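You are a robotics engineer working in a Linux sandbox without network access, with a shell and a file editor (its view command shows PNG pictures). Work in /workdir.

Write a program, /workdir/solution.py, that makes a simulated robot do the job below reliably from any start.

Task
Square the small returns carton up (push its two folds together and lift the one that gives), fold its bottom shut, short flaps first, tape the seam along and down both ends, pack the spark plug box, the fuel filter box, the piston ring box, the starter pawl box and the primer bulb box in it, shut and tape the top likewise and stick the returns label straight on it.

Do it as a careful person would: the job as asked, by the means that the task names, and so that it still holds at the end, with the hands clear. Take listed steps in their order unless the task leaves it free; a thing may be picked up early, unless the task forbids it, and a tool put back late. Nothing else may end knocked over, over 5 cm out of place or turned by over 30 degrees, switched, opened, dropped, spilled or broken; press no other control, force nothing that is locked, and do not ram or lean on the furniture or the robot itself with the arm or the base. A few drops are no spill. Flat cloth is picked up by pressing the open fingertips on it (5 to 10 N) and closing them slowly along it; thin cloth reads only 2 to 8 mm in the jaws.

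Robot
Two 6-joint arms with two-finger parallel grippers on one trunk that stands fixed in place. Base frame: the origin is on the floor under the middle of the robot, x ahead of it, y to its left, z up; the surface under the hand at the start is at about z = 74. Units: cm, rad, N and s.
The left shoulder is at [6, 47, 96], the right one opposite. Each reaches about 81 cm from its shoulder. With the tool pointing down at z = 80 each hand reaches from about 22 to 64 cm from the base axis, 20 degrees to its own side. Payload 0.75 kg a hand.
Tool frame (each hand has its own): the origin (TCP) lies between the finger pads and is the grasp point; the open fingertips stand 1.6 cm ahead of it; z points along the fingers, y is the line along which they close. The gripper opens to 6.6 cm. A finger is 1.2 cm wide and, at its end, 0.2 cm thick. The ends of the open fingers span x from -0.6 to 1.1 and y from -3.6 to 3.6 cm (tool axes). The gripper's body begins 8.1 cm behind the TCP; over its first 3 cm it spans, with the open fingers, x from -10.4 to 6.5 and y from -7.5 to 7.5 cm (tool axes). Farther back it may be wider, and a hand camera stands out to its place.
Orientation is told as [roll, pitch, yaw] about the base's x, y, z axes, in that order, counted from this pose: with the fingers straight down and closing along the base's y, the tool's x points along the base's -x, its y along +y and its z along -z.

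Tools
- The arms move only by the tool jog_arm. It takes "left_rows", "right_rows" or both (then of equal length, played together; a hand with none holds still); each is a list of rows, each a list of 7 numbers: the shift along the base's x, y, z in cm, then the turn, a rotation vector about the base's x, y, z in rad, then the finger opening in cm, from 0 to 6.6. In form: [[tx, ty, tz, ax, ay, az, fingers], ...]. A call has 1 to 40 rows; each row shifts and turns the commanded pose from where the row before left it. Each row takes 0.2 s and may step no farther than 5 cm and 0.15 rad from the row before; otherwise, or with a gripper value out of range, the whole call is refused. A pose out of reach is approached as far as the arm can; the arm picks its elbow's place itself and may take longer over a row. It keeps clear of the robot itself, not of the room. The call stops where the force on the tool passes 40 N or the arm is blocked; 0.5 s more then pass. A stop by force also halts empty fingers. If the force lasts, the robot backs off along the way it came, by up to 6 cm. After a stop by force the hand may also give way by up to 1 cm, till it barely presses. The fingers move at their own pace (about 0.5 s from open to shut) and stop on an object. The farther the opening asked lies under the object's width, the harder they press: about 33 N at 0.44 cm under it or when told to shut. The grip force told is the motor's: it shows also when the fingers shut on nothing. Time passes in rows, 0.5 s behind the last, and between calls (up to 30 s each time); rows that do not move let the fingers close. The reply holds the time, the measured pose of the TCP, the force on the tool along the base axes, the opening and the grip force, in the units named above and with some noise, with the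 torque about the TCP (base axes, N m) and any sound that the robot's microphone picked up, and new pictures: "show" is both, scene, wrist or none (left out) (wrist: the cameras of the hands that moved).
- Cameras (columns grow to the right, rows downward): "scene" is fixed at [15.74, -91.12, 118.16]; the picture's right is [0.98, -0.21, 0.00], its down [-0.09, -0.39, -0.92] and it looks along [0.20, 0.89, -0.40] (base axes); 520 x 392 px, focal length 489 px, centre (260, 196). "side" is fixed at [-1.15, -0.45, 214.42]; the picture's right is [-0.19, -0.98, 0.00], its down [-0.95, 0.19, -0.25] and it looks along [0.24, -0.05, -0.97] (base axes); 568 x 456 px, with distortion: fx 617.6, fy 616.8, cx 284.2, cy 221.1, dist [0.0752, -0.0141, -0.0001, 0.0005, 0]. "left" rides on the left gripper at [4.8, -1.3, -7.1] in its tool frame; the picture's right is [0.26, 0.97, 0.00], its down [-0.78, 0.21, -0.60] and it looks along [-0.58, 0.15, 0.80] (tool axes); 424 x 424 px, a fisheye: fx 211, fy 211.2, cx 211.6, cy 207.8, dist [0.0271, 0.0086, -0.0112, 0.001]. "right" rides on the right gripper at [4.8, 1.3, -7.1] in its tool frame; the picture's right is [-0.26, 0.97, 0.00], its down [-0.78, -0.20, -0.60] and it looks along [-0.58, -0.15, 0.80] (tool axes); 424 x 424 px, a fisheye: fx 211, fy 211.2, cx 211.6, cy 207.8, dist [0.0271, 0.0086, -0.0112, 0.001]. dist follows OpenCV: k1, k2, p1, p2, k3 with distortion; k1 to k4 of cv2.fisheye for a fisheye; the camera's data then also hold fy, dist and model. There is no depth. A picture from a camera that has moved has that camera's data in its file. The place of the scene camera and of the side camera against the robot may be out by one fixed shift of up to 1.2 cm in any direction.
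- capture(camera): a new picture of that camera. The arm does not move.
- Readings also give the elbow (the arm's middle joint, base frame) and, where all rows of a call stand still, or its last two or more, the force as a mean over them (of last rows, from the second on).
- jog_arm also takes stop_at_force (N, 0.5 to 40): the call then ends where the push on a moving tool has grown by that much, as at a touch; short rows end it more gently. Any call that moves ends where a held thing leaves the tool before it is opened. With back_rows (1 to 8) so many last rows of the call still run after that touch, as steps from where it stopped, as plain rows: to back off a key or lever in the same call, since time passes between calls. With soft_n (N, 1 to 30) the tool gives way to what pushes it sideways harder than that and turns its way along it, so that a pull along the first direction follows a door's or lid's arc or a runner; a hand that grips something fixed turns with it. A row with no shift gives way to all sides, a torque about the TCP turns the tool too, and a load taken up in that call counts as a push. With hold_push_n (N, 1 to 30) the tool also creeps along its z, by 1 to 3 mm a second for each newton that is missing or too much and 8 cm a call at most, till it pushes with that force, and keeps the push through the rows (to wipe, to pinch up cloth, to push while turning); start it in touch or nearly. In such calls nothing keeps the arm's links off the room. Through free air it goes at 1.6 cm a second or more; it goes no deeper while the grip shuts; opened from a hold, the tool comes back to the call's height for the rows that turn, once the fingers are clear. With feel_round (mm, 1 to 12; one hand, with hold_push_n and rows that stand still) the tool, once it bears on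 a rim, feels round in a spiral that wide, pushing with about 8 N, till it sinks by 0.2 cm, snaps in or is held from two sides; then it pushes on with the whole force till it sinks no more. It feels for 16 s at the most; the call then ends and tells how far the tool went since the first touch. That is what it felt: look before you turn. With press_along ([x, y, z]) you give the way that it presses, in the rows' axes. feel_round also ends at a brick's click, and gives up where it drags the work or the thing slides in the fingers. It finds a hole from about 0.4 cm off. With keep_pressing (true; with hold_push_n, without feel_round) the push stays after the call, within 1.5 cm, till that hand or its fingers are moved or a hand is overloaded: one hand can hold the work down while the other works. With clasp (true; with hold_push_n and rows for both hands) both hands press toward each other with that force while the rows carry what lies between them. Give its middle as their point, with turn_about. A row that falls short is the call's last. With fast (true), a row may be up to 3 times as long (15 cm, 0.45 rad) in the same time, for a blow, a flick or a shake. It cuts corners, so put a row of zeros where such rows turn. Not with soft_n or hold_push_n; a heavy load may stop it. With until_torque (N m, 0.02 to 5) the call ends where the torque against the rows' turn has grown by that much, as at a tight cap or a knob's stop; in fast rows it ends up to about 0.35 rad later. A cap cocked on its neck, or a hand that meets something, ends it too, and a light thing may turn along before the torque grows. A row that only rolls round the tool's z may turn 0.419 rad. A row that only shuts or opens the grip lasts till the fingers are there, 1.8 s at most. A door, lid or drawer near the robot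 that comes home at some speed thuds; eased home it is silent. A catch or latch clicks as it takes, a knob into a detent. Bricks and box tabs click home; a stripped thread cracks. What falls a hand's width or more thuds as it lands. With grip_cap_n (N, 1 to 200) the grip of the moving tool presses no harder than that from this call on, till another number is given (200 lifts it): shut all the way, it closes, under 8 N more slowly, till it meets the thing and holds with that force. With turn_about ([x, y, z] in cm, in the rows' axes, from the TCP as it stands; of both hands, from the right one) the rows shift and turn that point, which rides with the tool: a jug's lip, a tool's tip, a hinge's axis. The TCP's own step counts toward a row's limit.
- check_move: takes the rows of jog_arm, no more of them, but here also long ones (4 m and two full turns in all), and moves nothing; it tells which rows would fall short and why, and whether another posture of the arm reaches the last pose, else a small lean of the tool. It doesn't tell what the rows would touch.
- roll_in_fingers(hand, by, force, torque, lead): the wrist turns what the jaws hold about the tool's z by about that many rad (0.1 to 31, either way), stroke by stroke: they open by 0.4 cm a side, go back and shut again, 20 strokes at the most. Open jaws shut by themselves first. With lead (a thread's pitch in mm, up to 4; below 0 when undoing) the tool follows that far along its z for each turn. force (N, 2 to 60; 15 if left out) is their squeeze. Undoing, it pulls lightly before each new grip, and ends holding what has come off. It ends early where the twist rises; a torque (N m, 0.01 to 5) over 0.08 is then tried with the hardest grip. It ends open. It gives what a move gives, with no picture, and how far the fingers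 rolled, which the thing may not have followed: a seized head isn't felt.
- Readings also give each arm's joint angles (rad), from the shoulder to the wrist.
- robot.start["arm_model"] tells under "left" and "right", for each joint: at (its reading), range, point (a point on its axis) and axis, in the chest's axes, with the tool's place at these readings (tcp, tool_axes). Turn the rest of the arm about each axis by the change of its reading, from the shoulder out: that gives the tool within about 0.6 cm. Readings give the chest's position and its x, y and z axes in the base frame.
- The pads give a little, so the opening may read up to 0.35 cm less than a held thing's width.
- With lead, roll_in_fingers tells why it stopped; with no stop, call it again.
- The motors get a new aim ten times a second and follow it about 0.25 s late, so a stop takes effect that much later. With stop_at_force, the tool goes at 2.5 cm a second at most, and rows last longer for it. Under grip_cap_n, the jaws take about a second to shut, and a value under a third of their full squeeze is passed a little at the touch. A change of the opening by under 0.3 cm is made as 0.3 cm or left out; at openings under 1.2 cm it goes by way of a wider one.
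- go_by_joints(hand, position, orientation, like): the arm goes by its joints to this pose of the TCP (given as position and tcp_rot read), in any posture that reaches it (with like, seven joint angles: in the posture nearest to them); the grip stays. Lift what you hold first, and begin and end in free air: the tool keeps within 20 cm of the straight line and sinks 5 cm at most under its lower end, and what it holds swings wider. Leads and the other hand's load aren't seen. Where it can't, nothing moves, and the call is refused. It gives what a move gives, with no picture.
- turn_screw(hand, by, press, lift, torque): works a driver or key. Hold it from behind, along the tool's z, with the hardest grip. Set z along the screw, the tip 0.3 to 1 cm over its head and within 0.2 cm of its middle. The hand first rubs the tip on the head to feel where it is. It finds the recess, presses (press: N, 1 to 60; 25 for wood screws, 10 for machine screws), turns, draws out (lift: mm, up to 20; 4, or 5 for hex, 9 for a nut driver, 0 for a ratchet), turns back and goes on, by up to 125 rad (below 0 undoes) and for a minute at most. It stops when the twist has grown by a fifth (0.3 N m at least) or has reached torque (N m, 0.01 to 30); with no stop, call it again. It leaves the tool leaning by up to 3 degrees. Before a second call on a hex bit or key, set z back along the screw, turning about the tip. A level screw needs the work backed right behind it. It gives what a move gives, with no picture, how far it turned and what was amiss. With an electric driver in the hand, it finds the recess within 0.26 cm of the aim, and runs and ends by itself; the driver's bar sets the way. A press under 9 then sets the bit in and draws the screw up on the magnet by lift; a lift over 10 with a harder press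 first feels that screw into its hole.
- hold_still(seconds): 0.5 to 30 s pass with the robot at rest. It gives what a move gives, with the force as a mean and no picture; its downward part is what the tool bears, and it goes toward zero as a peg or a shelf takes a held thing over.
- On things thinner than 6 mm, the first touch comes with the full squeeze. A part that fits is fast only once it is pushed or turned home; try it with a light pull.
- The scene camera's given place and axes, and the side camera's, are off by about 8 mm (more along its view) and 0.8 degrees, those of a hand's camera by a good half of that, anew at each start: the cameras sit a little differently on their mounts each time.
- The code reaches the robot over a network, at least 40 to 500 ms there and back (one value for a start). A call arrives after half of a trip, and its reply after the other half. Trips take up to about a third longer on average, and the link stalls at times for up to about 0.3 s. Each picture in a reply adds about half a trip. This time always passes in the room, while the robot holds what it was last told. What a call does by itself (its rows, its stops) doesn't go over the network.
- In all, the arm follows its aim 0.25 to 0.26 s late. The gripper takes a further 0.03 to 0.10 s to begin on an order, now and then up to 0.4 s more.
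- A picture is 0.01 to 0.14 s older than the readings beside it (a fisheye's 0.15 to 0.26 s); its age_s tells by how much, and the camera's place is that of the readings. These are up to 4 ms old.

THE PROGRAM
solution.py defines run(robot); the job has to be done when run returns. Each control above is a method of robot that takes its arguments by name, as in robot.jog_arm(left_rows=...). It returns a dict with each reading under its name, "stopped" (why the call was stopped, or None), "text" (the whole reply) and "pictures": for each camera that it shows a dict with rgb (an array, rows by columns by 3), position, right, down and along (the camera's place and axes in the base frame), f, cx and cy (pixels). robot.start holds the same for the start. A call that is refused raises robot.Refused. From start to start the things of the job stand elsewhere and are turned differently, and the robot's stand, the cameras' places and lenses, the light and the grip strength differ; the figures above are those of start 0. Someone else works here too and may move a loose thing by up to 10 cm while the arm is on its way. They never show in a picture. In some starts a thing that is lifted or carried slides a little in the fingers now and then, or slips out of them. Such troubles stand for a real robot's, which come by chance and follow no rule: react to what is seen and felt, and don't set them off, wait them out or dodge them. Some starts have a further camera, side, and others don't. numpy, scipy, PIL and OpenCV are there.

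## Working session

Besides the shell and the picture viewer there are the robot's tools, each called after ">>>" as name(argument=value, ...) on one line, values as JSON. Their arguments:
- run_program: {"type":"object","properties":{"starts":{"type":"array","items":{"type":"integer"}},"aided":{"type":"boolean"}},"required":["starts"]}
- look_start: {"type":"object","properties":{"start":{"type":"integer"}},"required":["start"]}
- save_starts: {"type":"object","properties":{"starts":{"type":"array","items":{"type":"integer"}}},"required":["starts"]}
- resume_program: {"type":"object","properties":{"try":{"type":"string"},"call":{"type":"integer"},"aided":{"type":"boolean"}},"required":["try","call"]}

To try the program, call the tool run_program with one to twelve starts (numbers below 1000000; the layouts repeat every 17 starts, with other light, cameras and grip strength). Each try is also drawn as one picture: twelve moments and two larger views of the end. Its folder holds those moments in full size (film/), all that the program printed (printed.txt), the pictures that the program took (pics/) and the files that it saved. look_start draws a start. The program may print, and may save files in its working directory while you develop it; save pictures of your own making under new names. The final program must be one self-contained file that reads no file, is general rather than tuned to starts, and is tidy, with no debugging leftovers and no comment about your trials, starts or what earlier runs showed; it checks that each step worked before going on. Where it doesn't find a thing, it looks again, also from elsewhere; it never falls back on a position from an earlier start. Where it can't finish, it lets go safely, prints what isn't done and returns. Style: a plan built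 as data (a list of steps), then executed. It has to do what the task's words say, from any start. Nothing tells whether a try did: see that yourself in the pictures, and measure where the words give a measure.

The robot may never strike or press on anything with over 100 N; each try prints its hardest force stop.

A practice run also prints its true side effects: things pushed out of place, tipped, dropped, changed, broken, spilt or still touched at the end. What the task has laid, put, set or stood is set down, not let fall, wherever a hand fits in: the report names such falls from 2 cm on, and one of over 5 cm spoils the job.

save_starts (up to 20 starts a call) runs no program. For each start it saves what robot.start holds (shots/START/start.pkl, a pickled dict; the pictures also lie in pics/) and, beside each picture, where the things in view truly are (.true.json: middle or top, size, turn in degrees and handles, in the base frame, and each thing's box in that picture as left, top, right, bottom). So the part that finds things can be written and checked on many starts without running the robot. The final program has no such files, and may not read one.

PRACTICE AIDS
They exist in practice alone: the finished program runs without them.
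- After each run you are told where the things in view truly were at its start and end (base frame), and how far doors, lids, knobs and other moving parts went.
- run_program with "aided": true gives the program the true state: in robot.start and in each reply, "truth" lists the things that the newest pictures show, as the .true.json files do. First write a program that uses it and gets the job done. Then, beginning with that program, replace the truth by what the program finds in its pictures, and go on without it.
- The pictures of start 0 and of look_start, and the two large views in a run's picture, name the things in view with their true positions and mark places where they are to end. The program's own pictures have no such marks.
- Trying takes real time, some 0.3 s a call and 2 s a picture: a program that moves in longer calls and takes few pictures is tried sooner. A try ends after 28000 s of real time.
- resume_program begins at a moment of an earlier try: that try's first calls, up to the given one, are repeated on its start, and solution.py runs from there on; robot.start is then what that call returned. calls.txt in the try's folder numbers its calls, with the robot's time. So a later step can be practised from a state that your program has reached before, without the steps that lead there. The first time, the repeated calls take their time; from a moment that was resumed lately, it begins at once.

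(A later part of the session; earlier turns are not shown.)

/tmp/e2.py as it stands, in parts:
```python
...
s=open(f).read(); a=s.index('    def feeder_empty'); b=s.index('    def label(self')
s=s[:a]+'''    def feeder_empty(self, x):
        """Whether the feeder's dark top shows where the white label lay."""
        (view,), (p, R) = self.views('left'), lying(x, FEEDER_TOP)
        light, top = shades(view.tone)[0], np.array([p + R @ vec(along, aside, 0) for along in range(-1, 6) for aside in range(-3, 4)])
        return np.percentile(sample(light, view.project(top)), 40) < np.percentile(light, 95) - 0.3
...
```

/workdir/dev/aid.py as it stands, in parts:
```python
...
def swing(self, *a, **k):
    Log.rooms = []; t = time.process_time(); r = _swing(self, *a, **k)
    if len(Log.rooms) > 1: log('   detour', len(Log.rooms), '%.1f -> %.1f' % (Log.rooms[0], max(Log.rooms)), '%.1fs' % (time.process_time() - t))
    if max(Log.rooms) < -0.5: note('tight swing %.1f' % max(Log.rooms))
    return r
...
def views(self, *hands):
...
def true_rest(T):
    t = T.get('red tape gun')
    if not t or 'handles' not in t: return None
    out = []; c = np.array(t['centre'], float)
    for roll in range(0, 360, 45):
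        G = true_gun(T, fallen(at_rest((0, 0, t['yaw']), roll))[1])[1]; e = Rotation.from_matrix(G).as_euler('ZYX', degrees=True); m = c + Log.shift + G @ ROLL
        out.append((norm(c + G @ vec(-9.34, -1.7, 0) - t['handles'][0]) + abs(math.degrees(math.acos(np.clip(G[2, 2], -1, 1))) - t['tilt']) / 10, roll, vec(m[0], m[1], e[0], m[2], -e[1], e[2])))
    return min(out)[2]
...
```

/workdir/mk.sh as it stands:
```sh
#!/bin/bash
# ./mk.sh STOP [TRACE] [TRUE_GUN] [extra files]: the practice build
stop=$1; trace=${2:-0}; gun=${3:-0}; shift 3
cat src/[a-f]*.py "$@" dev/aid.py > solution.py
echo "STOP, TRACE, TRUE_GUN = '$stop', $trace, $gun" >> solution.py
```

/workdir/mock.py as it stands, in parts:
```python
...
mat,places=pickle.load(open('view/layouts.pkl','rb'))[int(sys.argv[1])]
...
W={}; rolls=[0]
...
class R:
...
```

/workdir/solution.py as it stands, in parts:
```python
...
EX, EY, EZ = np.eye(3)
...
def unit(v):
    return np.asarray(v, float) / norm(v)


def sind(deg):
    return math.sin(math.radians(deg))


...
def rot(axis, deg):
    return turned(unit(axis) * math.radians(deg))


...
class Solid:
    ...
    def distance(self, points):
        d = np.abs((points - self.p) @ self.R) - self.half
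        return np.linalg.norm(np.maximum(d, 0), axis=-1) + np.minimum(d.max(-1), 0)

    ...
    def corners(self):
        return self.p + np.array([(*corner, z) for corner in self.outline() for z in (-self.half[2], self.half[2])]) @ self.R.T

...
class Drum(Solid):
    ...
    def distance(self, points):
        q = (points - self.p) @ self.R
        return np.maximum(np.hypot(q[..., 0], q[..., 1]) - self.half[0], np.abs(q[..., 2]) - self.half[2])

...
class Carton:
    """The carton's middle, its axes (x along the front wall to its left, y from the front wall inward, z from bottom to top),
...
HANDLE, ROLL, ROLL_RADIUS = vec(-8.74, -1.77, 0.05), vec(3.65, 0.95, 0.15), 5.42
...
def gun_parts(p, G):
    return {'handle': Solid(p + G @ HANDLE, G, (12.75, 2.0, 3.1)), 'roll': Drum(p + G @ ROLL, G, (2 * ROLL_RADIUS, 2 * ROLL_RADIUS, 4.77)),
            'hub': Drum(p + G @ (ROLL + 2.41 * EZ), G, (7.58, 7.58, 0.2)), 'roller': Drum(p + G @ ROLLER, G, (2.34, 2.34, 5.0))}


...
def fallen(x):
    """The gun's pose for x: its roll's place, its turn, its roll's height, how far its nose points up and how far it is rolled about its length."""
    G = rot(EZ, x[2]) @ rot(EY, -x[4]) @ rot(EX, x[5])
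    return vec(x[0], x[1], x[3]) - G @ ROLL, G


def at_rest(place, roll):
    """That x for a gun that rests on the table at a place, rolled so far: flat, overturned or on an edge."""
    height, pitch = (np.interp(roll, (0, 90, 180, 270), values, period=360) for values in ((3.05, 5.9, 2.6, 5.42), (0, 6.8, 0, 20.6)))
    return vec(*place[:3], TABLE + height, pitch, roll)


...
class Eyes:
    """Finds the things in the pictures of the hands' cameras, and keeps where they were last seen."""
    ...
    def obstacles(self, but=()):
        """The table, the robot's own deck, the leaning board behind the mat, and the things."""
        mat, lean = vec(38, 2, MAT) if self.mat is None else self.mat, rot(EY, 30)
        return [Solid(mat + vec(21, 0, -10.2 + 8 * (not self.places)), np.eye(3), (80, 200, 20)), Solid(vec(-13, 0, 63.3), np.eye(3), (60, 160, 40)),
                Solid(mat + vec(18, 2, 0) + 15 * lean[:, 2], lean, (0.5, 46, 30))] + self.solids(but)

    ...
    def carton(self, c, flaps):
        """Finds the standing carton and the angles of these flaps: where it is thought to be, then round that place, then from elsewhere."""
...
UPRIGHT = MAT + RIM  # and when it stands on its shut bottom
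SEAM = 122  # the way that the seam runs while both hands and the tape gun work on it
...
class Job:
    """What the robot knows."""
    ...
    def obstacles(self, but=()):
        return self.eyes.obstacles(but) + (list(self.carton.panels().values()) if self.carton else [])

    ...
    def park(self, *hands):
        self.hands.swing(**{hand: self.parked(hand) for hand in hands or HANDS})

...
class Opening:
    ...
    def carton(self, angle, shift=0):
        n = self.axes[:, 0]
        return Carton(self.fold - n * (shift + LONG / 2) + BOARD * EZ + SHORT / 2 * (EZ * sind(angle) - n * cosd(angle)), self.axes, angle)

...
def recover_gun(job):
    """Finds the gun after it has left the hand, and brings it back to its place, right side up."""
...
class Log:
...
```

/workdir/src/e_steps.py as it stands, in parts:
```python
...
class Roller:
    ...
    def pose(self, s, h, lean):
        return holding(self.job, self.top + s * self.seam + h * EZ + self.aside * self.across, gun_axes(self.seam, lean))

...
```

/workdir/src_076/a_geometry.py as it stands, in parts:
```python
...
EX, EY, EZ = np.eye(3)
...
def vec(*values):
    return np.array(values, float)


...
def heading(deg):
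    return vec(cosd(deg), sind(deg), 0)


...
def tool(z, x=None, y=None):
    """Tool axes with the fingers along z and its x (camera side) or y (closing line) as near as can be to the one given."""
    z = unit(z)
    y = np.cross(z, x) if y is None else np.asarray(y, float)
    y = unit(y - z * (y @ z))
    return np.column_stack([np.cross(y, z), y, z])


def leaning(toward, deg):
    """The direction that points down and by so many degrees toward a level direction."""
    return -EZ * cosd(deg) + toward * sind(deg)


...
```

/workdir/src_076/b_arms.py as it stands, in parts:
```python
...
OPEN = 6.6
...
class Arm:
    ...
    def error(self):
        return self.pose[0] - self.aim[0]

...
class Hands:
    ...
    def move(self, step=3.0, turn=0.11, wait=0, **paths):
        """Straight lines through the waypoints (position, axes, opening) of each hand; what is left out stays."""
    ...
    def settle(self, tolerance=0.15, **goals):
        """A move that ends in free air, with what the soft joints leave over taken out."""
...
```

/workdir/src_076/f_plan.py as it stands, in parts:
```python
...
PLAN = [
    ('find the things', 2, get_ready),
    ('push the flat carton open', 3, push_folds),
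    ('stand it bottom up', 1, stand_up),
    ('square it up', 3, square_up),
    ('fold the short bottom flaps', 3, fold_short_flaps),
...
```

```bash
cd /workdir && cat > dev/mc.py <<'EOF'
"""ideal-world Monte Carlo of the gun recovery: python dev/mc.py LAYOUT N"""
import sys, time; sys.path.insert(0, '.')
N = int(sys.argv.pop())
import mock, solution as S
from solution import *
job = Job(mock.R()); Log.step = 'mc'
job.eyes.mat = mock.mat; job.eyes.places = {k: v for k, v in mock.places.items() if k != 'flat carton'}; job.homes = dict(job.eyes.places); del job.eyes.places['tape gun']
job.carton = Carton(job.spot + UPRIGHT * EZ, rot(EZ, SEAM))
job.carton.flaps.update({k: 90 for k in job.carton.flaps})
T = {}
def find(self, name, views=()): self.places[name] = T['x'].copy()
Eyes.find = find; Eyes.still_there = lambda *a: True; Eyes.views = lambda *a: []
ft = S.fingertips_at_gun
def fingertips(job, strokes):
    shift = ft(job, strokes); x = T['x']
    if abs(sind(x[5])) > 0.7:
        side = np.sign(-fallen(x)[1][:, 2] @ shift); T['x'] = at_rest((*x[:2] + 8 * unit(shift)[:2], x[2]), 90 - 90 * side); T['log'].append('tip%+d' % side)
    else: T['x'] = x + (*shift, 0, 0, 0); T['log'].append('drag')
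    return shift
S.fingertips_at_gun = fingertips
rel = Job.release
def release(self, *a):
    p0, R0 = self.taken.pose; p1, R1 = self.hands['right'].aim; p, G = fallen(T['x']); G2 = R1 @ R0.T @ G; m = p1 + R1 @ R0.T @ (p + G @ ROLL - p0)
    e = Rotation.from_matrix(G2).as_euler('ZYX', degrees=True); T['x'] = at_rest((*m[:2], e[0]), round(e[2] / 90) * 90 % 360); T['log'].append('lead'); rel(self, *a)
Job.release = release
rng = np.random.default_rng(int(sys.argv[1])); out = []
job.park()
while len(out) < N:
    x = at_rest((mock.mat[0] + rng.uniform(8, 34), mock.mat[1] + rng.uniform(-52, -14), rng.uniform(-180, 180)), rng.choice((0, 90, 180, 270)))
    if x[0] > 76: continue
    job.eyes.places.pop('tape gun', None); job.eyes.places.pop('fallen gun', None)
    if min(s.distance(np.vstack([part.corners() for part in gun_parts(*fallen(x)).values()])).min() for s in job.obstacles()[1:]) < 0: continue
    T.update(x=x, log=[]); t = time.time()
    try: recover_gun(job); res = 'ok'
    except Failed as e: res = 'FAIL ' + str(e)[-22:] + ' at %s' % T['x'][[0, 1, 2, 5]].round()
    job.taken = None; mock.W.clear()
    try: job.park('right')
    except Failed: pass
    out.append(res == 'ok')
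    if res != 'ok' or len(T['log']) > 5: print(x[[0, 1, 2, 5]].round(), ' '.join(T['log']), res, '%.0fs' % (time.time() - t))
print('layout', sys.argv[1], 'mat', mock.mat[:2].round(), sum(out), 'of', N)
EOF
./mk.sh none 0 0 && time (for l in 1 3; do (python dev/mc.py $l 14 2>&1 | tail -16 | cut -c1-200) & done; wait)
```

```text
  File "/workdir/solution.py", line 1319, in park
    self.hands.swing(**{hand: self.parked(hand) for hand in hands or HANDS})
    ~~~~~~~~~~~~~~~~^^^^^^^^^^^^^^^^^^^^^^^^^^^^^^^^^^^^^^^^^^^^^^^^^^^^^^^^
  File "/workdir/solution.py", line 2395, in swing
    Log.rooms = []; t = time.process_time(); r = _swing(self, *a, **k)
                                                 ~~~~~~^^^^^^^^^^^^^^^
  File "/workdir/solution.py", line 530, in swing
    self.play({hand: [(qs[hand], grips[hand]) for qs in best[1][1:]] for hand in goals}, 1)
    ~~~~~~~~~^^^^^^^^^^^^^^^^^^^^^^^^^^^^^^^^^^^^^^^^^^^^^^^^^^^^^^^^^^^^^^^^^^^^^^^^^^^^^^
  File "/workdir/solution.py", line 417, in play
    steps = {hand: self[hand].row_to(*rows[0][hand]) for hand in tracks}
                   ~~~~~~~~~~~~~~~~~^^^^^^^^^^^^^^^^
  File "/workdir/mock.py", line 31, in row_to
    pts = p + hp @ R.T; back = pts[hp[:, 2] < -6]; E=Log.job.eyes
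                                                     ^^^^^^^
AttributeError: type object 'Log' has no attribute 'job'
  File "/workdir/solution.py", line 1319, in park
    self.hands.swing(**{hand: self.parked(hand) for hand in hands or HANDS})
    ~~~~~~~~~~~~~~~~^^^^^^^^^^^^^^^^^^^^^^^^^^^^^^^^^^^^^^^^^^^^^^^^^^^^^^^^
  File "/workdir/solution.py", line 2395, in swing
    Log.rooms = []; t = time.process_time(); r = _swing(self, *a, **k)
                                                 ~~~~~~^^^^^^^^^^^^^^^
  File "/workdir/solution.py", line 530, in swing
    self.play({hand: [(qs[hand], grips[hand]) for qs in best[1][1:]] for hand in goals}, 1)
    ~~~~~~~~~^^^^^^^^^^^^^^^^^^^^^^^^^^^^^^^^^^^^^^^^^^^^^^^^^^^^^^^^^^^^^^^^^^^^^^^^^^^^^^
  File "/workdir/solution.py", line 417, in play
    steps = {hand: self[hand].row_to(*rows[0][hand]) for hand in tracks}
                   ~~~~~~~~~~~~~~~~~^^^^^^^^^^^^^^^^
  File "/workdir/mock.py", line 31, in row_to
    pts = p + hp @ R.T; back = pts[hp[:, 2] < -6]; E=Log.job.eyes
                                                     ^^^^^^^
AttributeError: type object 'Log' has no attribute 'job'
real	0m1.220s
user	0m1.525s
sys	0m0.290s
```

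```bash
cd /workdir && grep -n "Log.job\|sent0" dev/aid.py | cut -c1-220; sed -i "s/^job = Job(mock.R()); Log.step = 'mc'/job = Job(mock.R()); Log.step = 'mc'; Log.job = job; Log.hands = job.hands; Log.sent0 = {h: job.hands[h].sent for h in HANDS}; Arm.row_to = mock._row_to/" dev/mc.py; time (for l in 1 3; do (python dev/mc.py $l 14 2>&1 | tail -8 | cut -c1-200) & done; wait)
```

```text
57:                                    carton=pack(Log.job.carton), held=Log.job.held, sum=int(pic['rgb'].sum()))
117:    Log.looks.append(dict(kind='gun', step=Log.step, views=Log.last_views, guess=held, pose=pose, found=r, support=s, true=t, around=pack(Log.job.carton)))
226:    Log.hands = job.hands; Log.job = job; Log.sent0 = {h: job.hands[h].sent for h in HANDS}; out = []
[ 71. -20. 103. 270.]  FAIL  gun lies out of reach at [ 71. -20. 103. 270.] 0s
[ 72. -13. 136.  90.]  FAIL  gun lies out of reach at [ 72. -13. 136.  90.] 0s
layout 1 mat [42.  6.] 12 of 14
layout 3 mat [37.  6.] 14 of 14
real	0m48.973s
user	1m30.761s
sys	0m0.170s
```

```bash
cd /workdir && sed -i "s/    if x\[0\] > 76: continue/    if x[0] > 76 or x[0] > mock.mat[0] + 16 and x[1] > mock.mat[1] - 23: continue/" dev/mc.py && time (for l in 1 2 4 5 6 7 8 9; do echo $l; done | xargs -P 2 -I{} sh -c 'python dev/mc.py {} 16 2>&1 | tail -8 | cut -c1-200')
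```

```text
[ 58. -50. 120.  90.] tip-1 FAIL  hand cannot get there at [ 65. -46. 120. 180.] 2s
[ 72. -32. 167. 180.] drag FAIL  hand cannot get there at [ 54. -32. 167. 180.] 2s
layout 2 mat [48.  1.] 14 of 16
[ 71. -20. 103. 270.]  FAIL  gun lies out of reach at [ 71. -20. 103. 270.] 0s
layout 1 mat [42.  6.] 15 of 16
[ 75. -27. 171. 270.]  FAIL  gun lies out of reach at [ 75. -27. 171. 270.] 0s
[  75.  -21. -132.  180.] drag drag lead lead tip+1 lead ok 5s
[ 63. -27. 165.  90.] tip+1 drag drag drag drag drag drag drag drag FAIL ught back to its place at [ 61. -35. 165.   0.] 12s
[ 75. -24. -84. 180.] drag drag drag lead tip+1 lead ok 5s
layout 4 mat [42.  6.] 14 of 16
[ 57. -49. 180.   0.] lead drag drag drag drag drag drag drag drag FAIL ught back to its place at [ 59. -39. 180.   0.] 12s
[ 61. -35. 171. 180.]  FAIL  hand cannot get there at [ 61. -35. 171. 180.] 1s
[  73.  -34. -100.  180.] drag drag lead FAIL  hand cannot get there at [  61.  -41. -100.  180.] 3s
[  68.  -30. -142.  270.] tip+1 drag lead drag drag drag drag drag drag FAIL ught back to its place at [  62.  -37. -162.    0.] 11s
layout 5 mat [47.  1.] 12 of 16
[ 75. -22.  63.  90.]  FAIL  gun lies out of reach at [ 75. -22.  63.  90.] 0s
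[ 75. -40. -89. 270.]  FAIL  gun lies out of reach at [ 75. -40. -89. 270.] 0s
[  60.  -26. -109.  180.] drag drag lead drag lead drag lead drag lead FAIL ught back to its place at [  59.  -33. -109.  180.] 9s
layout 6 mat [42.  6.] 13 of 16
layout 7 mat [38.  1.] 16 of 16
[ 71. -30. -88.  90.] tip+1 drag drag drag drag drag drag drag drag FAIL ught back to its place at [ 79. -30. -88.   0.] 5s
[ 76. -42. -45.  90.]  FAIL  gun lies out of reach at [ 76. -42. -45.  90.] 0s
layout 8 mat [42.  6.] 14 of 16
[ 57. -51. 119.  90.] tip-1 lead FAIL  hand cannot get there at [ 63. -36.  10. 270.] 2s
[ 57. -47. 167.   0.] lead drag lead drag lead drag lead drag drag FAIL ught back to its place at [ 63. -44. 167.   0.] 10s
[ 75. -48. 155. 180.] drag FAIL  hand cannot get there at [ 62. -37. 155. 180.] 1s
[  55.  -37. -160.  180.] drag lead drag drag lead drag drag lead drag FAIL ught back to its place at [  56.  -39. -160.  180.] 8s
[ 72. -33.  89. 270.] tip+1 drag FAIL  gun lies out of reach at [ 79. -27.  89.   0.] 1s
[ 56. -22. 143. 180.]  FAIL  hand cannot get there at [ 56. -22. 143. 180.] 1s
layout 9 mat [47.  1.] 10 of 16
real	3m12.706s
user	5m57.501s
sys	0m0.420s
```

```bash
cd /workdir && cat > dev/x1.py <<'EOF'
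def press_test(job):
    H, eyes = job.hands, job.eyes
    def truth(tag):
        H.swing(right=(vec(50, -33, 100), tool(leaning(EX, 8), x=-EX), OPEN)); eyes.views('right')
        t = true_rest(Log.views[list(Log.views)[-1]]['truth']); print(tag, t.round(1)); return t
    del eyes.places['tape gun']
    x = truth('start')
    for tag, lean, grip, shift, turn, bend in (('turn', 0, OPEN, (0, 0), -50, 0.9), ('turn back hard', 0, OPEN, (0, 0), 50, 1.5), ('shift', 0, OPEN, (4, -8), 0, 0.9), ('lean open', 45, OPEN, (-5, 0), 0, 0.9),
                                    ('lean shut', 45, 0, (6, 0), 0, 0.9), ('lean20 both', 20, OPEN, (-4, 4), 30, 1.2)):
        eyes.places['fallen gun'] = x
        R = tool(leaning(heading(15), lean), x=-EX); at = vec(*x[:2], x[3] + 4.2)
        H.swing(right=(at + 6 * EZ, R, grip)); H.settle(right=(at,), step=1.0)
        for k in range(8):
            H.move(right=(H['right'].aim[0] - 0.6 * EZ,), wait=1)
            if H['right'].error[2] > bend: break
        print('  touch z %.1f err %s F %s' % (H['right'].pose[0][2], H['right'].error.round(1), H['right'].force))
        H.move(right=(H['right'].aim[0] + (*shift, 0), rot(EZ, turn) @ R), step=0.8, turn=0.06, wait=1)
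        print('  end z %.1f err %s F %s' % (H['right'].pose[0][2], H['right'].error.round(1), H['right'].force))
        eyes.views('right')
        H.shift(right=8 * EZ); del eyes.places['fallen gun']
        y = truth(tag); print('  moved', (y - x).round(1)[:3], 'wanted', shift, turn); x = y
PLAN[1] = ('drop', 1, press_test)
EOF
grep -n "SHORT_NAMES" dev/aid.py | cut -c1-300; sed -n 222,247p dev/aid.py | cut -c1-220
```

```text
194:SHORT_NAMES = 'ready open stand square short1 swing1 long1 tape1 over swing2 spread spark fuel piston starter primer short2 long2 tape2 swing3 label1 label2 label3'.split()
195:assert len(SHORT_NAMES) == len(PLAN)
225:        thaw(job, state); job.homes = job.homes or {**job.eyes.places, 'tape gun': job.gun_home}; done = SHORT_NAMES.index({'spark plug box': 'spark'}.get(name, name))
227:    for name, step in list(zip(SHORT_NAMES, PLAN))[done + 1:]:
        fs = sorted(glob.glob('/workdir/state/*.pkl'), key=lambda f: (f.split('/')[-1][9:-4] != key(robot.start)[9:], abs(float(f.split('/')[-1][:8]) - robot.start['time']), -os.path.getmtime(f)))
        state, name, Log.calls, Log.shift = pickle.load(open(fs[0], 'rb'))
        print('resumed after', name, fs[0].split('/')[-1] == key(robot.start) + '.pkl')
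        thaw(job, state); job.homes = job.homes or {**job.eyes.places, 'tape gun': job.gun_home}; done = SHORT_NAMES.index({'spark plug box': 'spark'}.get(name, name))
    Log.hands = job.hands; Log.job = job; Log.sent0 = {h: job.hands[h].sent for h in HANDS}; out = []
    for name, step in list(zip(SHORT_NAMES, PLAN))[done + 1:]:
        Log.step, Log.notes = name, []
        try:
            if not execute(job, *step[:2], guarded(step[2]), *step[3:]):
                out.append('\nGAVE UP %s #%d: %s' % (name, Log.calls, '; '.join(Log.notes)[-NOTE_LENGTH:])); let_go(job); break
        except Exception as e:
            log(traceback.format_exc()); out.append('\nCRASHED %s #%d: %r %s' % (name, Log.calls, e, '; '.join(Log.notes)[-NOTE_LENGTH:])); break
        if name == 'ready' and not MOCK: after_ready(job)
        if MOCK: Log.notes += ['%s%.1f' % kv for kv in Log.near.items() if kv[1] < 1.5]; Log.near = {}
        else:
            job.hands.call('hold_still', seconds=0.5)
            pickle.dump((pack(job), name, Log.calls, Log.shift), open('/workdir/state/%s.pkl' % key(Log.last), 'wb'))
        log('== %s: call %d t%.0f' % (name, Log.calls, Log.last['time']))
        if Log.notes: out.append('%s[%s]' % (name[:7], '; '.join(Log.notes)[:NOTE_LENGTH]))
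        if name == STOP: break
    print(' '.join(out), 'END %s #%d t%.0f' % (name, Log.calls, Log.last['time']))
    if not MOCK: pickle.dump((Log.views, Log.looks, Log.shift), open('views.pkl', 'wb'))
_best_grasp = best_grasp
def best_grasp(job, name, *a):
    t = time.process_time(); r = _best_grasp(job, name, *a); log('   grasp', r, '%.1fs' % (time.process_time() - t))
    if MOCK and (r.turn % 90 or r.tilt != 24 or r.roll or r.bent) or r.room < 0.5 or len(a[0]) > 3: note('grasp %.1f' % r.room, *r[2:5], 'B' * r.bent)
```

```bash
cd /workdir && ./mk.sh open 0 0 dev/x1.py && python -c "import solution"
```

```text
(no output)
```

>>> run_program(starts=[1], aided=true)

```text
start 1: the program ran to its end; ended at 170 s after 100 calls; force stops 0; side effects: rt gun was pushed out of place; picture: runs/077_start1/film.png
truly, at the start (base frame, cm): small returns carton middle [41.2, 9.1, 74.4], turned -101.0 degrees; spark plug box middle [42.3, 30.4, 75.4], turned -99.0 degrees; small returns carton inside top [36.8, 9.9, 82.0], turned -101.0 degrees; fuel filter box middle [34.1, 49.3, 75.7], turned 3.0 degrees; piston ring box middle [31.2, -24.3, 75.0], turned 103.0 degrees; starter pawl box middle [35.1, -42.3, 75.2], turned -14.0 degrees; primer bulb box middle [41.1, -24.6, 75.6], turned -73.0 degrees; returns label middle [53.1, 40.4, 81.5], turned -114.0 degrees; small returns carton back wall middle [38.2, -5.6, 75.3], turned to 178.0 degrees (shut 90.0, open 0.0); small returns carton back bottom flap middle [29.5, -3.9, 75.3], turned to 0.0 degrees (shut 90.0, open 0.0); small returns carton left bottom flap middle [33.5, 14.2, 75.0], turned to 0.0 degrees (shut 90.0, open 0.0); small returns carton left wall middle [41.8, 12.5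, 75.0], turned to 2.0 degrees (shut 90.0, open 0.0); small returns carton back top flap middle [46.9, -7.4, 75.3], turned to 0.0 degrees (shut 90.0, open 0.0); small returns carton front bottom flap middle [32.4, 10.8, 74.4], turned to 0.0 degrees (shut 90.0, open 0.0); small returns carton left top flap middle [50.2, 10.8, 75.0], turned to 0.0 degrees (shut 90.0, open 0.0); small returns carton front top flap middle [49.9, 7.3, 74.4], turned to 0.0 degrees (shut 90.0, open 0.0)
truly, at the end (base frame, cm): small returns carton middle [41.2, 9.1, 74.4], turned -101.0 degrees; spark plug box middle [42.3, 30.4, 75.4], turned -99.0 degrees; small returns carton inside top [36.8, 9.9, 82.0], turned -101.0 degrees; fuel filter box middle [34.1, 49.3, 75.7], turned 3.0 degrees; piston ring box middle [31.2, -24.3, 75.0], turned 103.0 degrees; starter pawl box middle [35.1, -42.3, 75.2], turned -14.0 degrees; primer bulb box middle [41.1, -24.6, 75.6], turned -73.0 degrees; returns label middle [53.1, 40.4, 81.5], turned -114.0 degrees; small returns carton left bottom flap middle [33.5, 14.2, 75.0], turned to 0.0 degrees (shut 90.0, open 0.0); small returns carton right bottom flap middle [29.2, -7.4, 74.6], turned to -0.0 degrees (shut 90.0, open 0.0); small returns carton back bottom flap middle [29.5, -3.9, 75.3], turned to 0.0 degrees (shut 90.0, open 0.0); small returns carton right wall middle [37.5, -9.1, 74.6], turned to 2.0 degrees (shut 90.0, open 0.0); small returns carton front bottom flap middle [32.4, 10.8, 74.4], turned to 0.0 degrees (shut 90.0, open 0.0); small returns carton back wall middle [38.2, -5.6, 75.3], turned to 178.0 degrees (shut 90.0, open 0.0); small returns carton left wall middle [41.8, 12.5, 75.0], turned to 2.0 degrees (shut 90.0, open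 0.0); small returns carton right top flap middle [45.9, -10.7, 74.6], turned to -0.0 degrees (shut 90.0, open 0.0)
truly, parts that move: small returns carton back wall turns from 90 (shut) to 0 (open) degrees: 178 at the start, 178 to 178 on the way, 178 at the end; small returns carton back bottom flap turns from 90 (shut) to 0 (open) degrees: 0 at the start, 0 to 0 on the way, 0 at the end; small returns carton left bottom flap turns from 90 (shut) to 0 (open) degrees: 0 at the start, 0 to 0 on the way, 0 at the end; small returns carton left wall turns from 90 (shut) to 0 (open) degrees: 2 at the start, 2 to 2 on the way, 2 at the end; small returns carton back top flap turns from 90 (shut) to 0 (open) degrees: 0 at the start, 0 to 0 on the way, 0 at the end; small returns carton front bottom flap turns from 90 (shut) to 0 (open) degrees: 0 at the start, 0 to 0 on the way, 0 at the end; small returns carton left top flap turns from 90 (shut) to 0 (open) degrees: 0 at the start, 0 to 0 on the way, 0 at the end; small returns carton front top flap turns from 90 (shut) to 0 (open) degrees: 0 at the start, 0 to 0 on the way, 0 at the end
start [ 56.8 -24.4  10.   77.1  -0.    0. ]
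  touch z 79.4 err [ 0.2 -0.   1.2] F [-2.8  0.7 20.6]
  end z 79.5 err [ 0.8 -0.6  1.3] F [ 4.  -1.2  2.6]
turn [ 56.1 -24.    7.8  77.   -0.    0. ]
  moved [-0.7  0.4 -2.2] wanted (0, 0) -50
  touch z 79.5 err [-0.1  0.1  1.8] F [-8.8 -2.2 20.2]
  end z 79.5 err [0.4 0.8 1.8] F [ 9.2  5.3 14.4]
turn back hard [ 57.4 -23.3  26.   77.   -0.    0. ]
  moved [ 1.3  0.7 18.3] wanted (0, 0) 50
  touch z 79.4 err [0.1 0.2 1.2] F [-4.7 -1.4 15.7]
  end z 79.5 err [0.  1.  1.2] F [-11.6   0.6   8.9]
shift [ 61.4 -30.5  26.   77.    0.   -0. ]
  moved [ 4.  -7.2 -0. ] wanted (4, -8) 0
  touch z 80.7 err [ 0.4 -0.1  1.2] F [-3.2 -0.2 11. ]
Trying to drop: the right hand cannot get there.
ready[mat [42.  6.]] 
GAVE UP open #96:  END open #100 t170
```

```bash
cd /workdir && for f in runs/0{66,67,68,70,71,74,76}_*/log.txt; do if grep -q "FALLEN" $f; then echo "== $f"; grep -E "FALLEN|   grip |DROP" $f | sed -E "s/\{.*//; s/ +/ /g; s/FALLEN.*true//" | cut -c1-60 | tr '\n' '|' | cut -c1-900; echo; fi; done
```

```text
== runs/066_start1/log.txt
-- DROP show 136|  [ 53.3 -12.6 113.6 79.8 -69. 89.8] 12s | grip 25 of 43 [ 0.5 2.2 -0.1] [ 0.9 -0.4 0.2] False 0.4s|  None 39s None|  None 9s None|

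== runs/066_start2/log.txt
-- DROP rear 139|  [ 61.3 -26.4 -10.7 77.5 -6.2 3.3] 11s | grip 20 of 20 [-5.9 -1.8 -1.1] [ 0.1 -0. -1. ] False 1.2s|  [ 62.9 -30.2 9.9 77.1 -0. 0. ] 14s |-- DROP reared 189|  None 30s None|  None 27s None|  None 28s None|

== runs/066_start3/log.txt
-- DROP aloft 131|  [ 53. -25.4 149.8 79.3 20.7 -90. ] 11s | grip 33 of 33 [ 4.9 -2.2 -0.1] [-0.4 0.9 0. ] False 0.3s|  [ 53.1 -27.1 -7.7 77. -0. -0. ] 12s | grip 9 of 9 [-6. -1.8 -1.1] [ 0. -0. -1.] False 1.1s|  [ 51.8 -24.5 9.4 77.1 0. 0. ] 12s |-- DROP wall 196|  [ 51.4 -26.8 104.2 79.3 20.7 -90. ] 15s | grip 29 of 29 [ 4.9 -2.2 -0.1] [-0.4 0.9 -0. ] False 0.5s|  [ 51.9 -26.8 -8. 77.1 -0. 0. ] 11s | grip 10 of 10 [-6. -1.8 -1.1] [ 0. 0. -1.] False 1.1s|  [ 51.9 -24.8 9.1 77.1 0. 0. ] 11s |-- DROP rear 268|  [ 53.8 -22.7 -15.9 77.1 -0. 0. ] 11s | grip 10 of 10 [-6.1 -1.8 -1.1] [-0. -0. -1.] False 1.0s|  [ 51.6 -24.6 10. 77. 0. -0. ] 11s |-- DROP between 316|  [ 53.6 -26.8 116.8 79.3 20.6 -90. ] 11s | grip 29 of 29 [ 4.9 -2.2 -0.1] [-0.4 0.9 -0. ] False 0.3s|  [ 53. -26.5 -11. 77.1 -0. 0. ] 10s | grip 10 of 10 [-6. -1.8 -1.1] [ 0. 0. -1.] False 0.9s|  [ 52. -24.6 9.1 77.1 -0. 0. ] 9s |-

== runs/066_start4/log.txt
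-- DROP top 144|  [ 50.8 -31.3 -94.2 77.1 0. 0. ] 14s | grip 28 of 28 [-6. -1.8 -1.1] [-0. -0. -1.] False 1.3s|  [ 57.4 -24.6 9.7 77. 0. -0. ] 13s |-- DROP rear 193|  [ 57.9 -21.9 -34. 77.1 0. -0. ] 13s | grip 17 of 17 [-6.1 -1.8 -1.1] [-0. 0. -1.] False 1.5s|  [ 58. -24.5 9.1 77.1 -0. 0. ] 13s |-- DROP reared 239|  [ 63.5 -29.3 -16.8 79.4 27.5 -90. ] 11s | grip 25 of 25 [ 5.2 -2.1 -0.1] [-0.1 1. -0. ] False 0.4s|  [ 58.5 -24.9 4.2 76.8 3.8 -178.9] 12s | grip 13 of 13 [-6.1 -1.8 1.2] [-0.1 -0. 1. ] False 0.9s|  [ 50.7 -35.1 25.2 79.3 20.7 -90. ] 13s | grip 23 of 23 [ 4.9 -2.2 -0.1] [-0. 1. -0.] False 0.4s|  [ 57.4 -27.3 -9.9 77. 0. -0. ] 12s | grip 10 of 10 [-6. -1.8 -1.1] [ 0. -0. -1.] False 0.9s|  [ 57.7 -26.6 10. 77. 0. -0. ] 11s |-- DROP show 338|  [ 59.3 -27.1 127.8 79.3 20.6 -90. ] 11s | grip 32 of 32 [ 4.9 -2.2 -0.1] [-0. 1. -0.2] False 0.3s|  [ 59.1 -27.2 128.2 79.3 20.6 -90. ] 1

== runs/066_start5/log.txt
-- DROP between 136|  None 49s None|  None 47s None|  None 46s None|

== runs/066_start6/log.txt
-- DROP top 139|  [ 59.3 -50.2 166. 76.9 4.9 176.5] 9s | grip 41 of 41 [-12.8 -1.8 1.2] [-0.7 -0. 0.7] False 0.5s|  [ 61.1 -50.8 166.6 76.9 5.8 -178.4] 11s | grip 41 of 41 [-12.8 -1.8 1.2] [-0.7 -0. 0.7] False 0.6s|

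== runs/067_start5/log.txt
-- DROP between 132|  [ 56.6 -41.6 -177.3 76.8 3.9 -178.9] 26s | grip handle (np.int64(3), 'of', 36, array([-9.3, -1.8, 1.2]|  [ 59.4 -39.6 -177. 76.8 3.3 177.7] 26s | grip handle () 0.3s| grip roller (np.int64(12), 'of', 12, array([14.2, -5.1, 0. |  [ 62.8 -38.8 176.9 76.8 3.3 177.7] 27s | grip handle () 0.2s| grip roller (np.int64(12), 'of', 12, array([14.2, -5.1, 0. |  [ 62.2 -36.7 139.2 76.8 3.9 -178.9] 23s | grip handle (np.int64(28), 'of', 29, array([-9.3, -1.8, 1.2|  [ 58.3 -33.1 -33.8 79.3 20.6 -90. ] 23s | grip roll (np.int64(22), 'of', 22, array([ 4.8, -2.2, -0.1]|  [ 62.4 -32.8 -12.1 77.1 -0. 0. ] 23s | grip handle (np.int64(6), 'of', 6, array([-6. , -1.8, -1.1]|  [ 62.6 -30.2 8.8 77. 0. -0. ] 24s |-- DROP wall 278|  [ 48.9 -30.2 104. 76.8 3.9 -178.9] 26s | grip handle (np.int64(32), 'of', 32, array([-6.1, -1.8, 1.2|  [ 57.1 -39.8 28.9 79.3 20.6 -90. ] 25s | grip roll (np.int6

== runs/070_start63/log.txt
  [ 58.8 -29.3 1.1 77.1 -0. 0. ] 21s |

== runs/071_start76/log.txt
  [ 66.3 -48.4 145. 76.9 5.8 -178.5] 17s | grip handle (np.int64(19), 'of', 38, array([-6.1, -1.8, 1.2|  [ 63.4 -51.8 -178.1 76.8 3.3 177.7] 18s | grip handle () 0.2s| grip roller (np.int64(12), 'of', 12, array([14.2, -5.1, -0.|  [ 63.4 -51.8 -179.2 76.8 3.3 177.7] 12s |  [ 63.4 -51.8 -179.2 76.8 3.3 177.7] 19s | grip handle () 0.2s| grip roller (np.int64(12), 'of', 12, array([14.2, -5.1, -0.|  [ 63.4 -51.8 -179.2 76.8 3.3 177.7] 12s |  None 19s None| grip handle () 0.2s| grip roller (np.int64(12), 'of', 12, array([14.2, -5.1, 0. |  [ 63.4 -51.8 -179.2 76.8 3.3 177.7] 14s |  None 20s None| grip handle () 0.2s| grip roller (np.int64(12), 'of', 12, array([14.2, -5.1, 0. |  None 30s None|  None 30s None|  None 31s None|  None 37s None|  None 35s None|  None 31s None|  None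 29s None|  None 30s None|  None 30s None|  None 28s None|

== runs/074_start103/log.txt
  [ 56.8 -22.8 -6.9 77. 0. -0. ] 23s | grip handle (np.int64(4), 'of', 4, array([-6. , -1.8, -1.1]|  [ 57.1 -24.1 11.2 77.1 0. -0. ] 24s |

== runs/074_start109/log.txt
  [ 61.2 -24.4 -84.8 77.1 0. 0. ] 24s | grip handle (np.int64(17), 'of', 17, array([-9.2, -1.8, -1.|  [ 52.8 -30.5 9.1 77.1 -0. 0. ] 25s |

== runs/076_start113/log.txt
  [ 61.9 -27.8 -1.9 77. 0. -0. ] 26s |  [ 68.5 -24. -60.7 77.1 -1.1 -0.2] 24s | grip handle (np.int64(14), 'of', 14, array([-6. , -1.8, -1.|  [ 62. -30.4 10. 77. -0. -0. ] 24s |

== runs/076_start117/log.txt
  [ 52.4 -28.3 -1.9 77. 0. -0. ] 20s |  [ 51.3 -37.3 121.6 76.8 3.9 -179. ] 24s | grip handle (np.int64(27), 'of', 27, array([-6.1, -1.8, 1.2|  [ 51.4 -37.8 -12. 79.7 -46.4 90. ] 36s |  [ 51.4 -37.8 -12. 79.7 -46.4 90. ] 37s |  [ 51.4 -37.8 -12. 79.7 -46.4 90. ] 41s |  [ 51.4 -37.8 -12. 79.7 -46.4 90. ] 39s |  [ 51.4 -37.8 -12. 79.7 -46.4 90. ] 37s |  [ 51.4 -37.8 -12. 79.7 -46.4 90. ] 39s |  [ 51.4 -37.8 -12. 79.7 -46.4 90. ] 42s |  [ 51.4 -37.8 -12. 79.7 -46.4 90. ] 38s |  [ 51.4 -37.8 -12. 79.7 -46.4 90. ] 41s |
```

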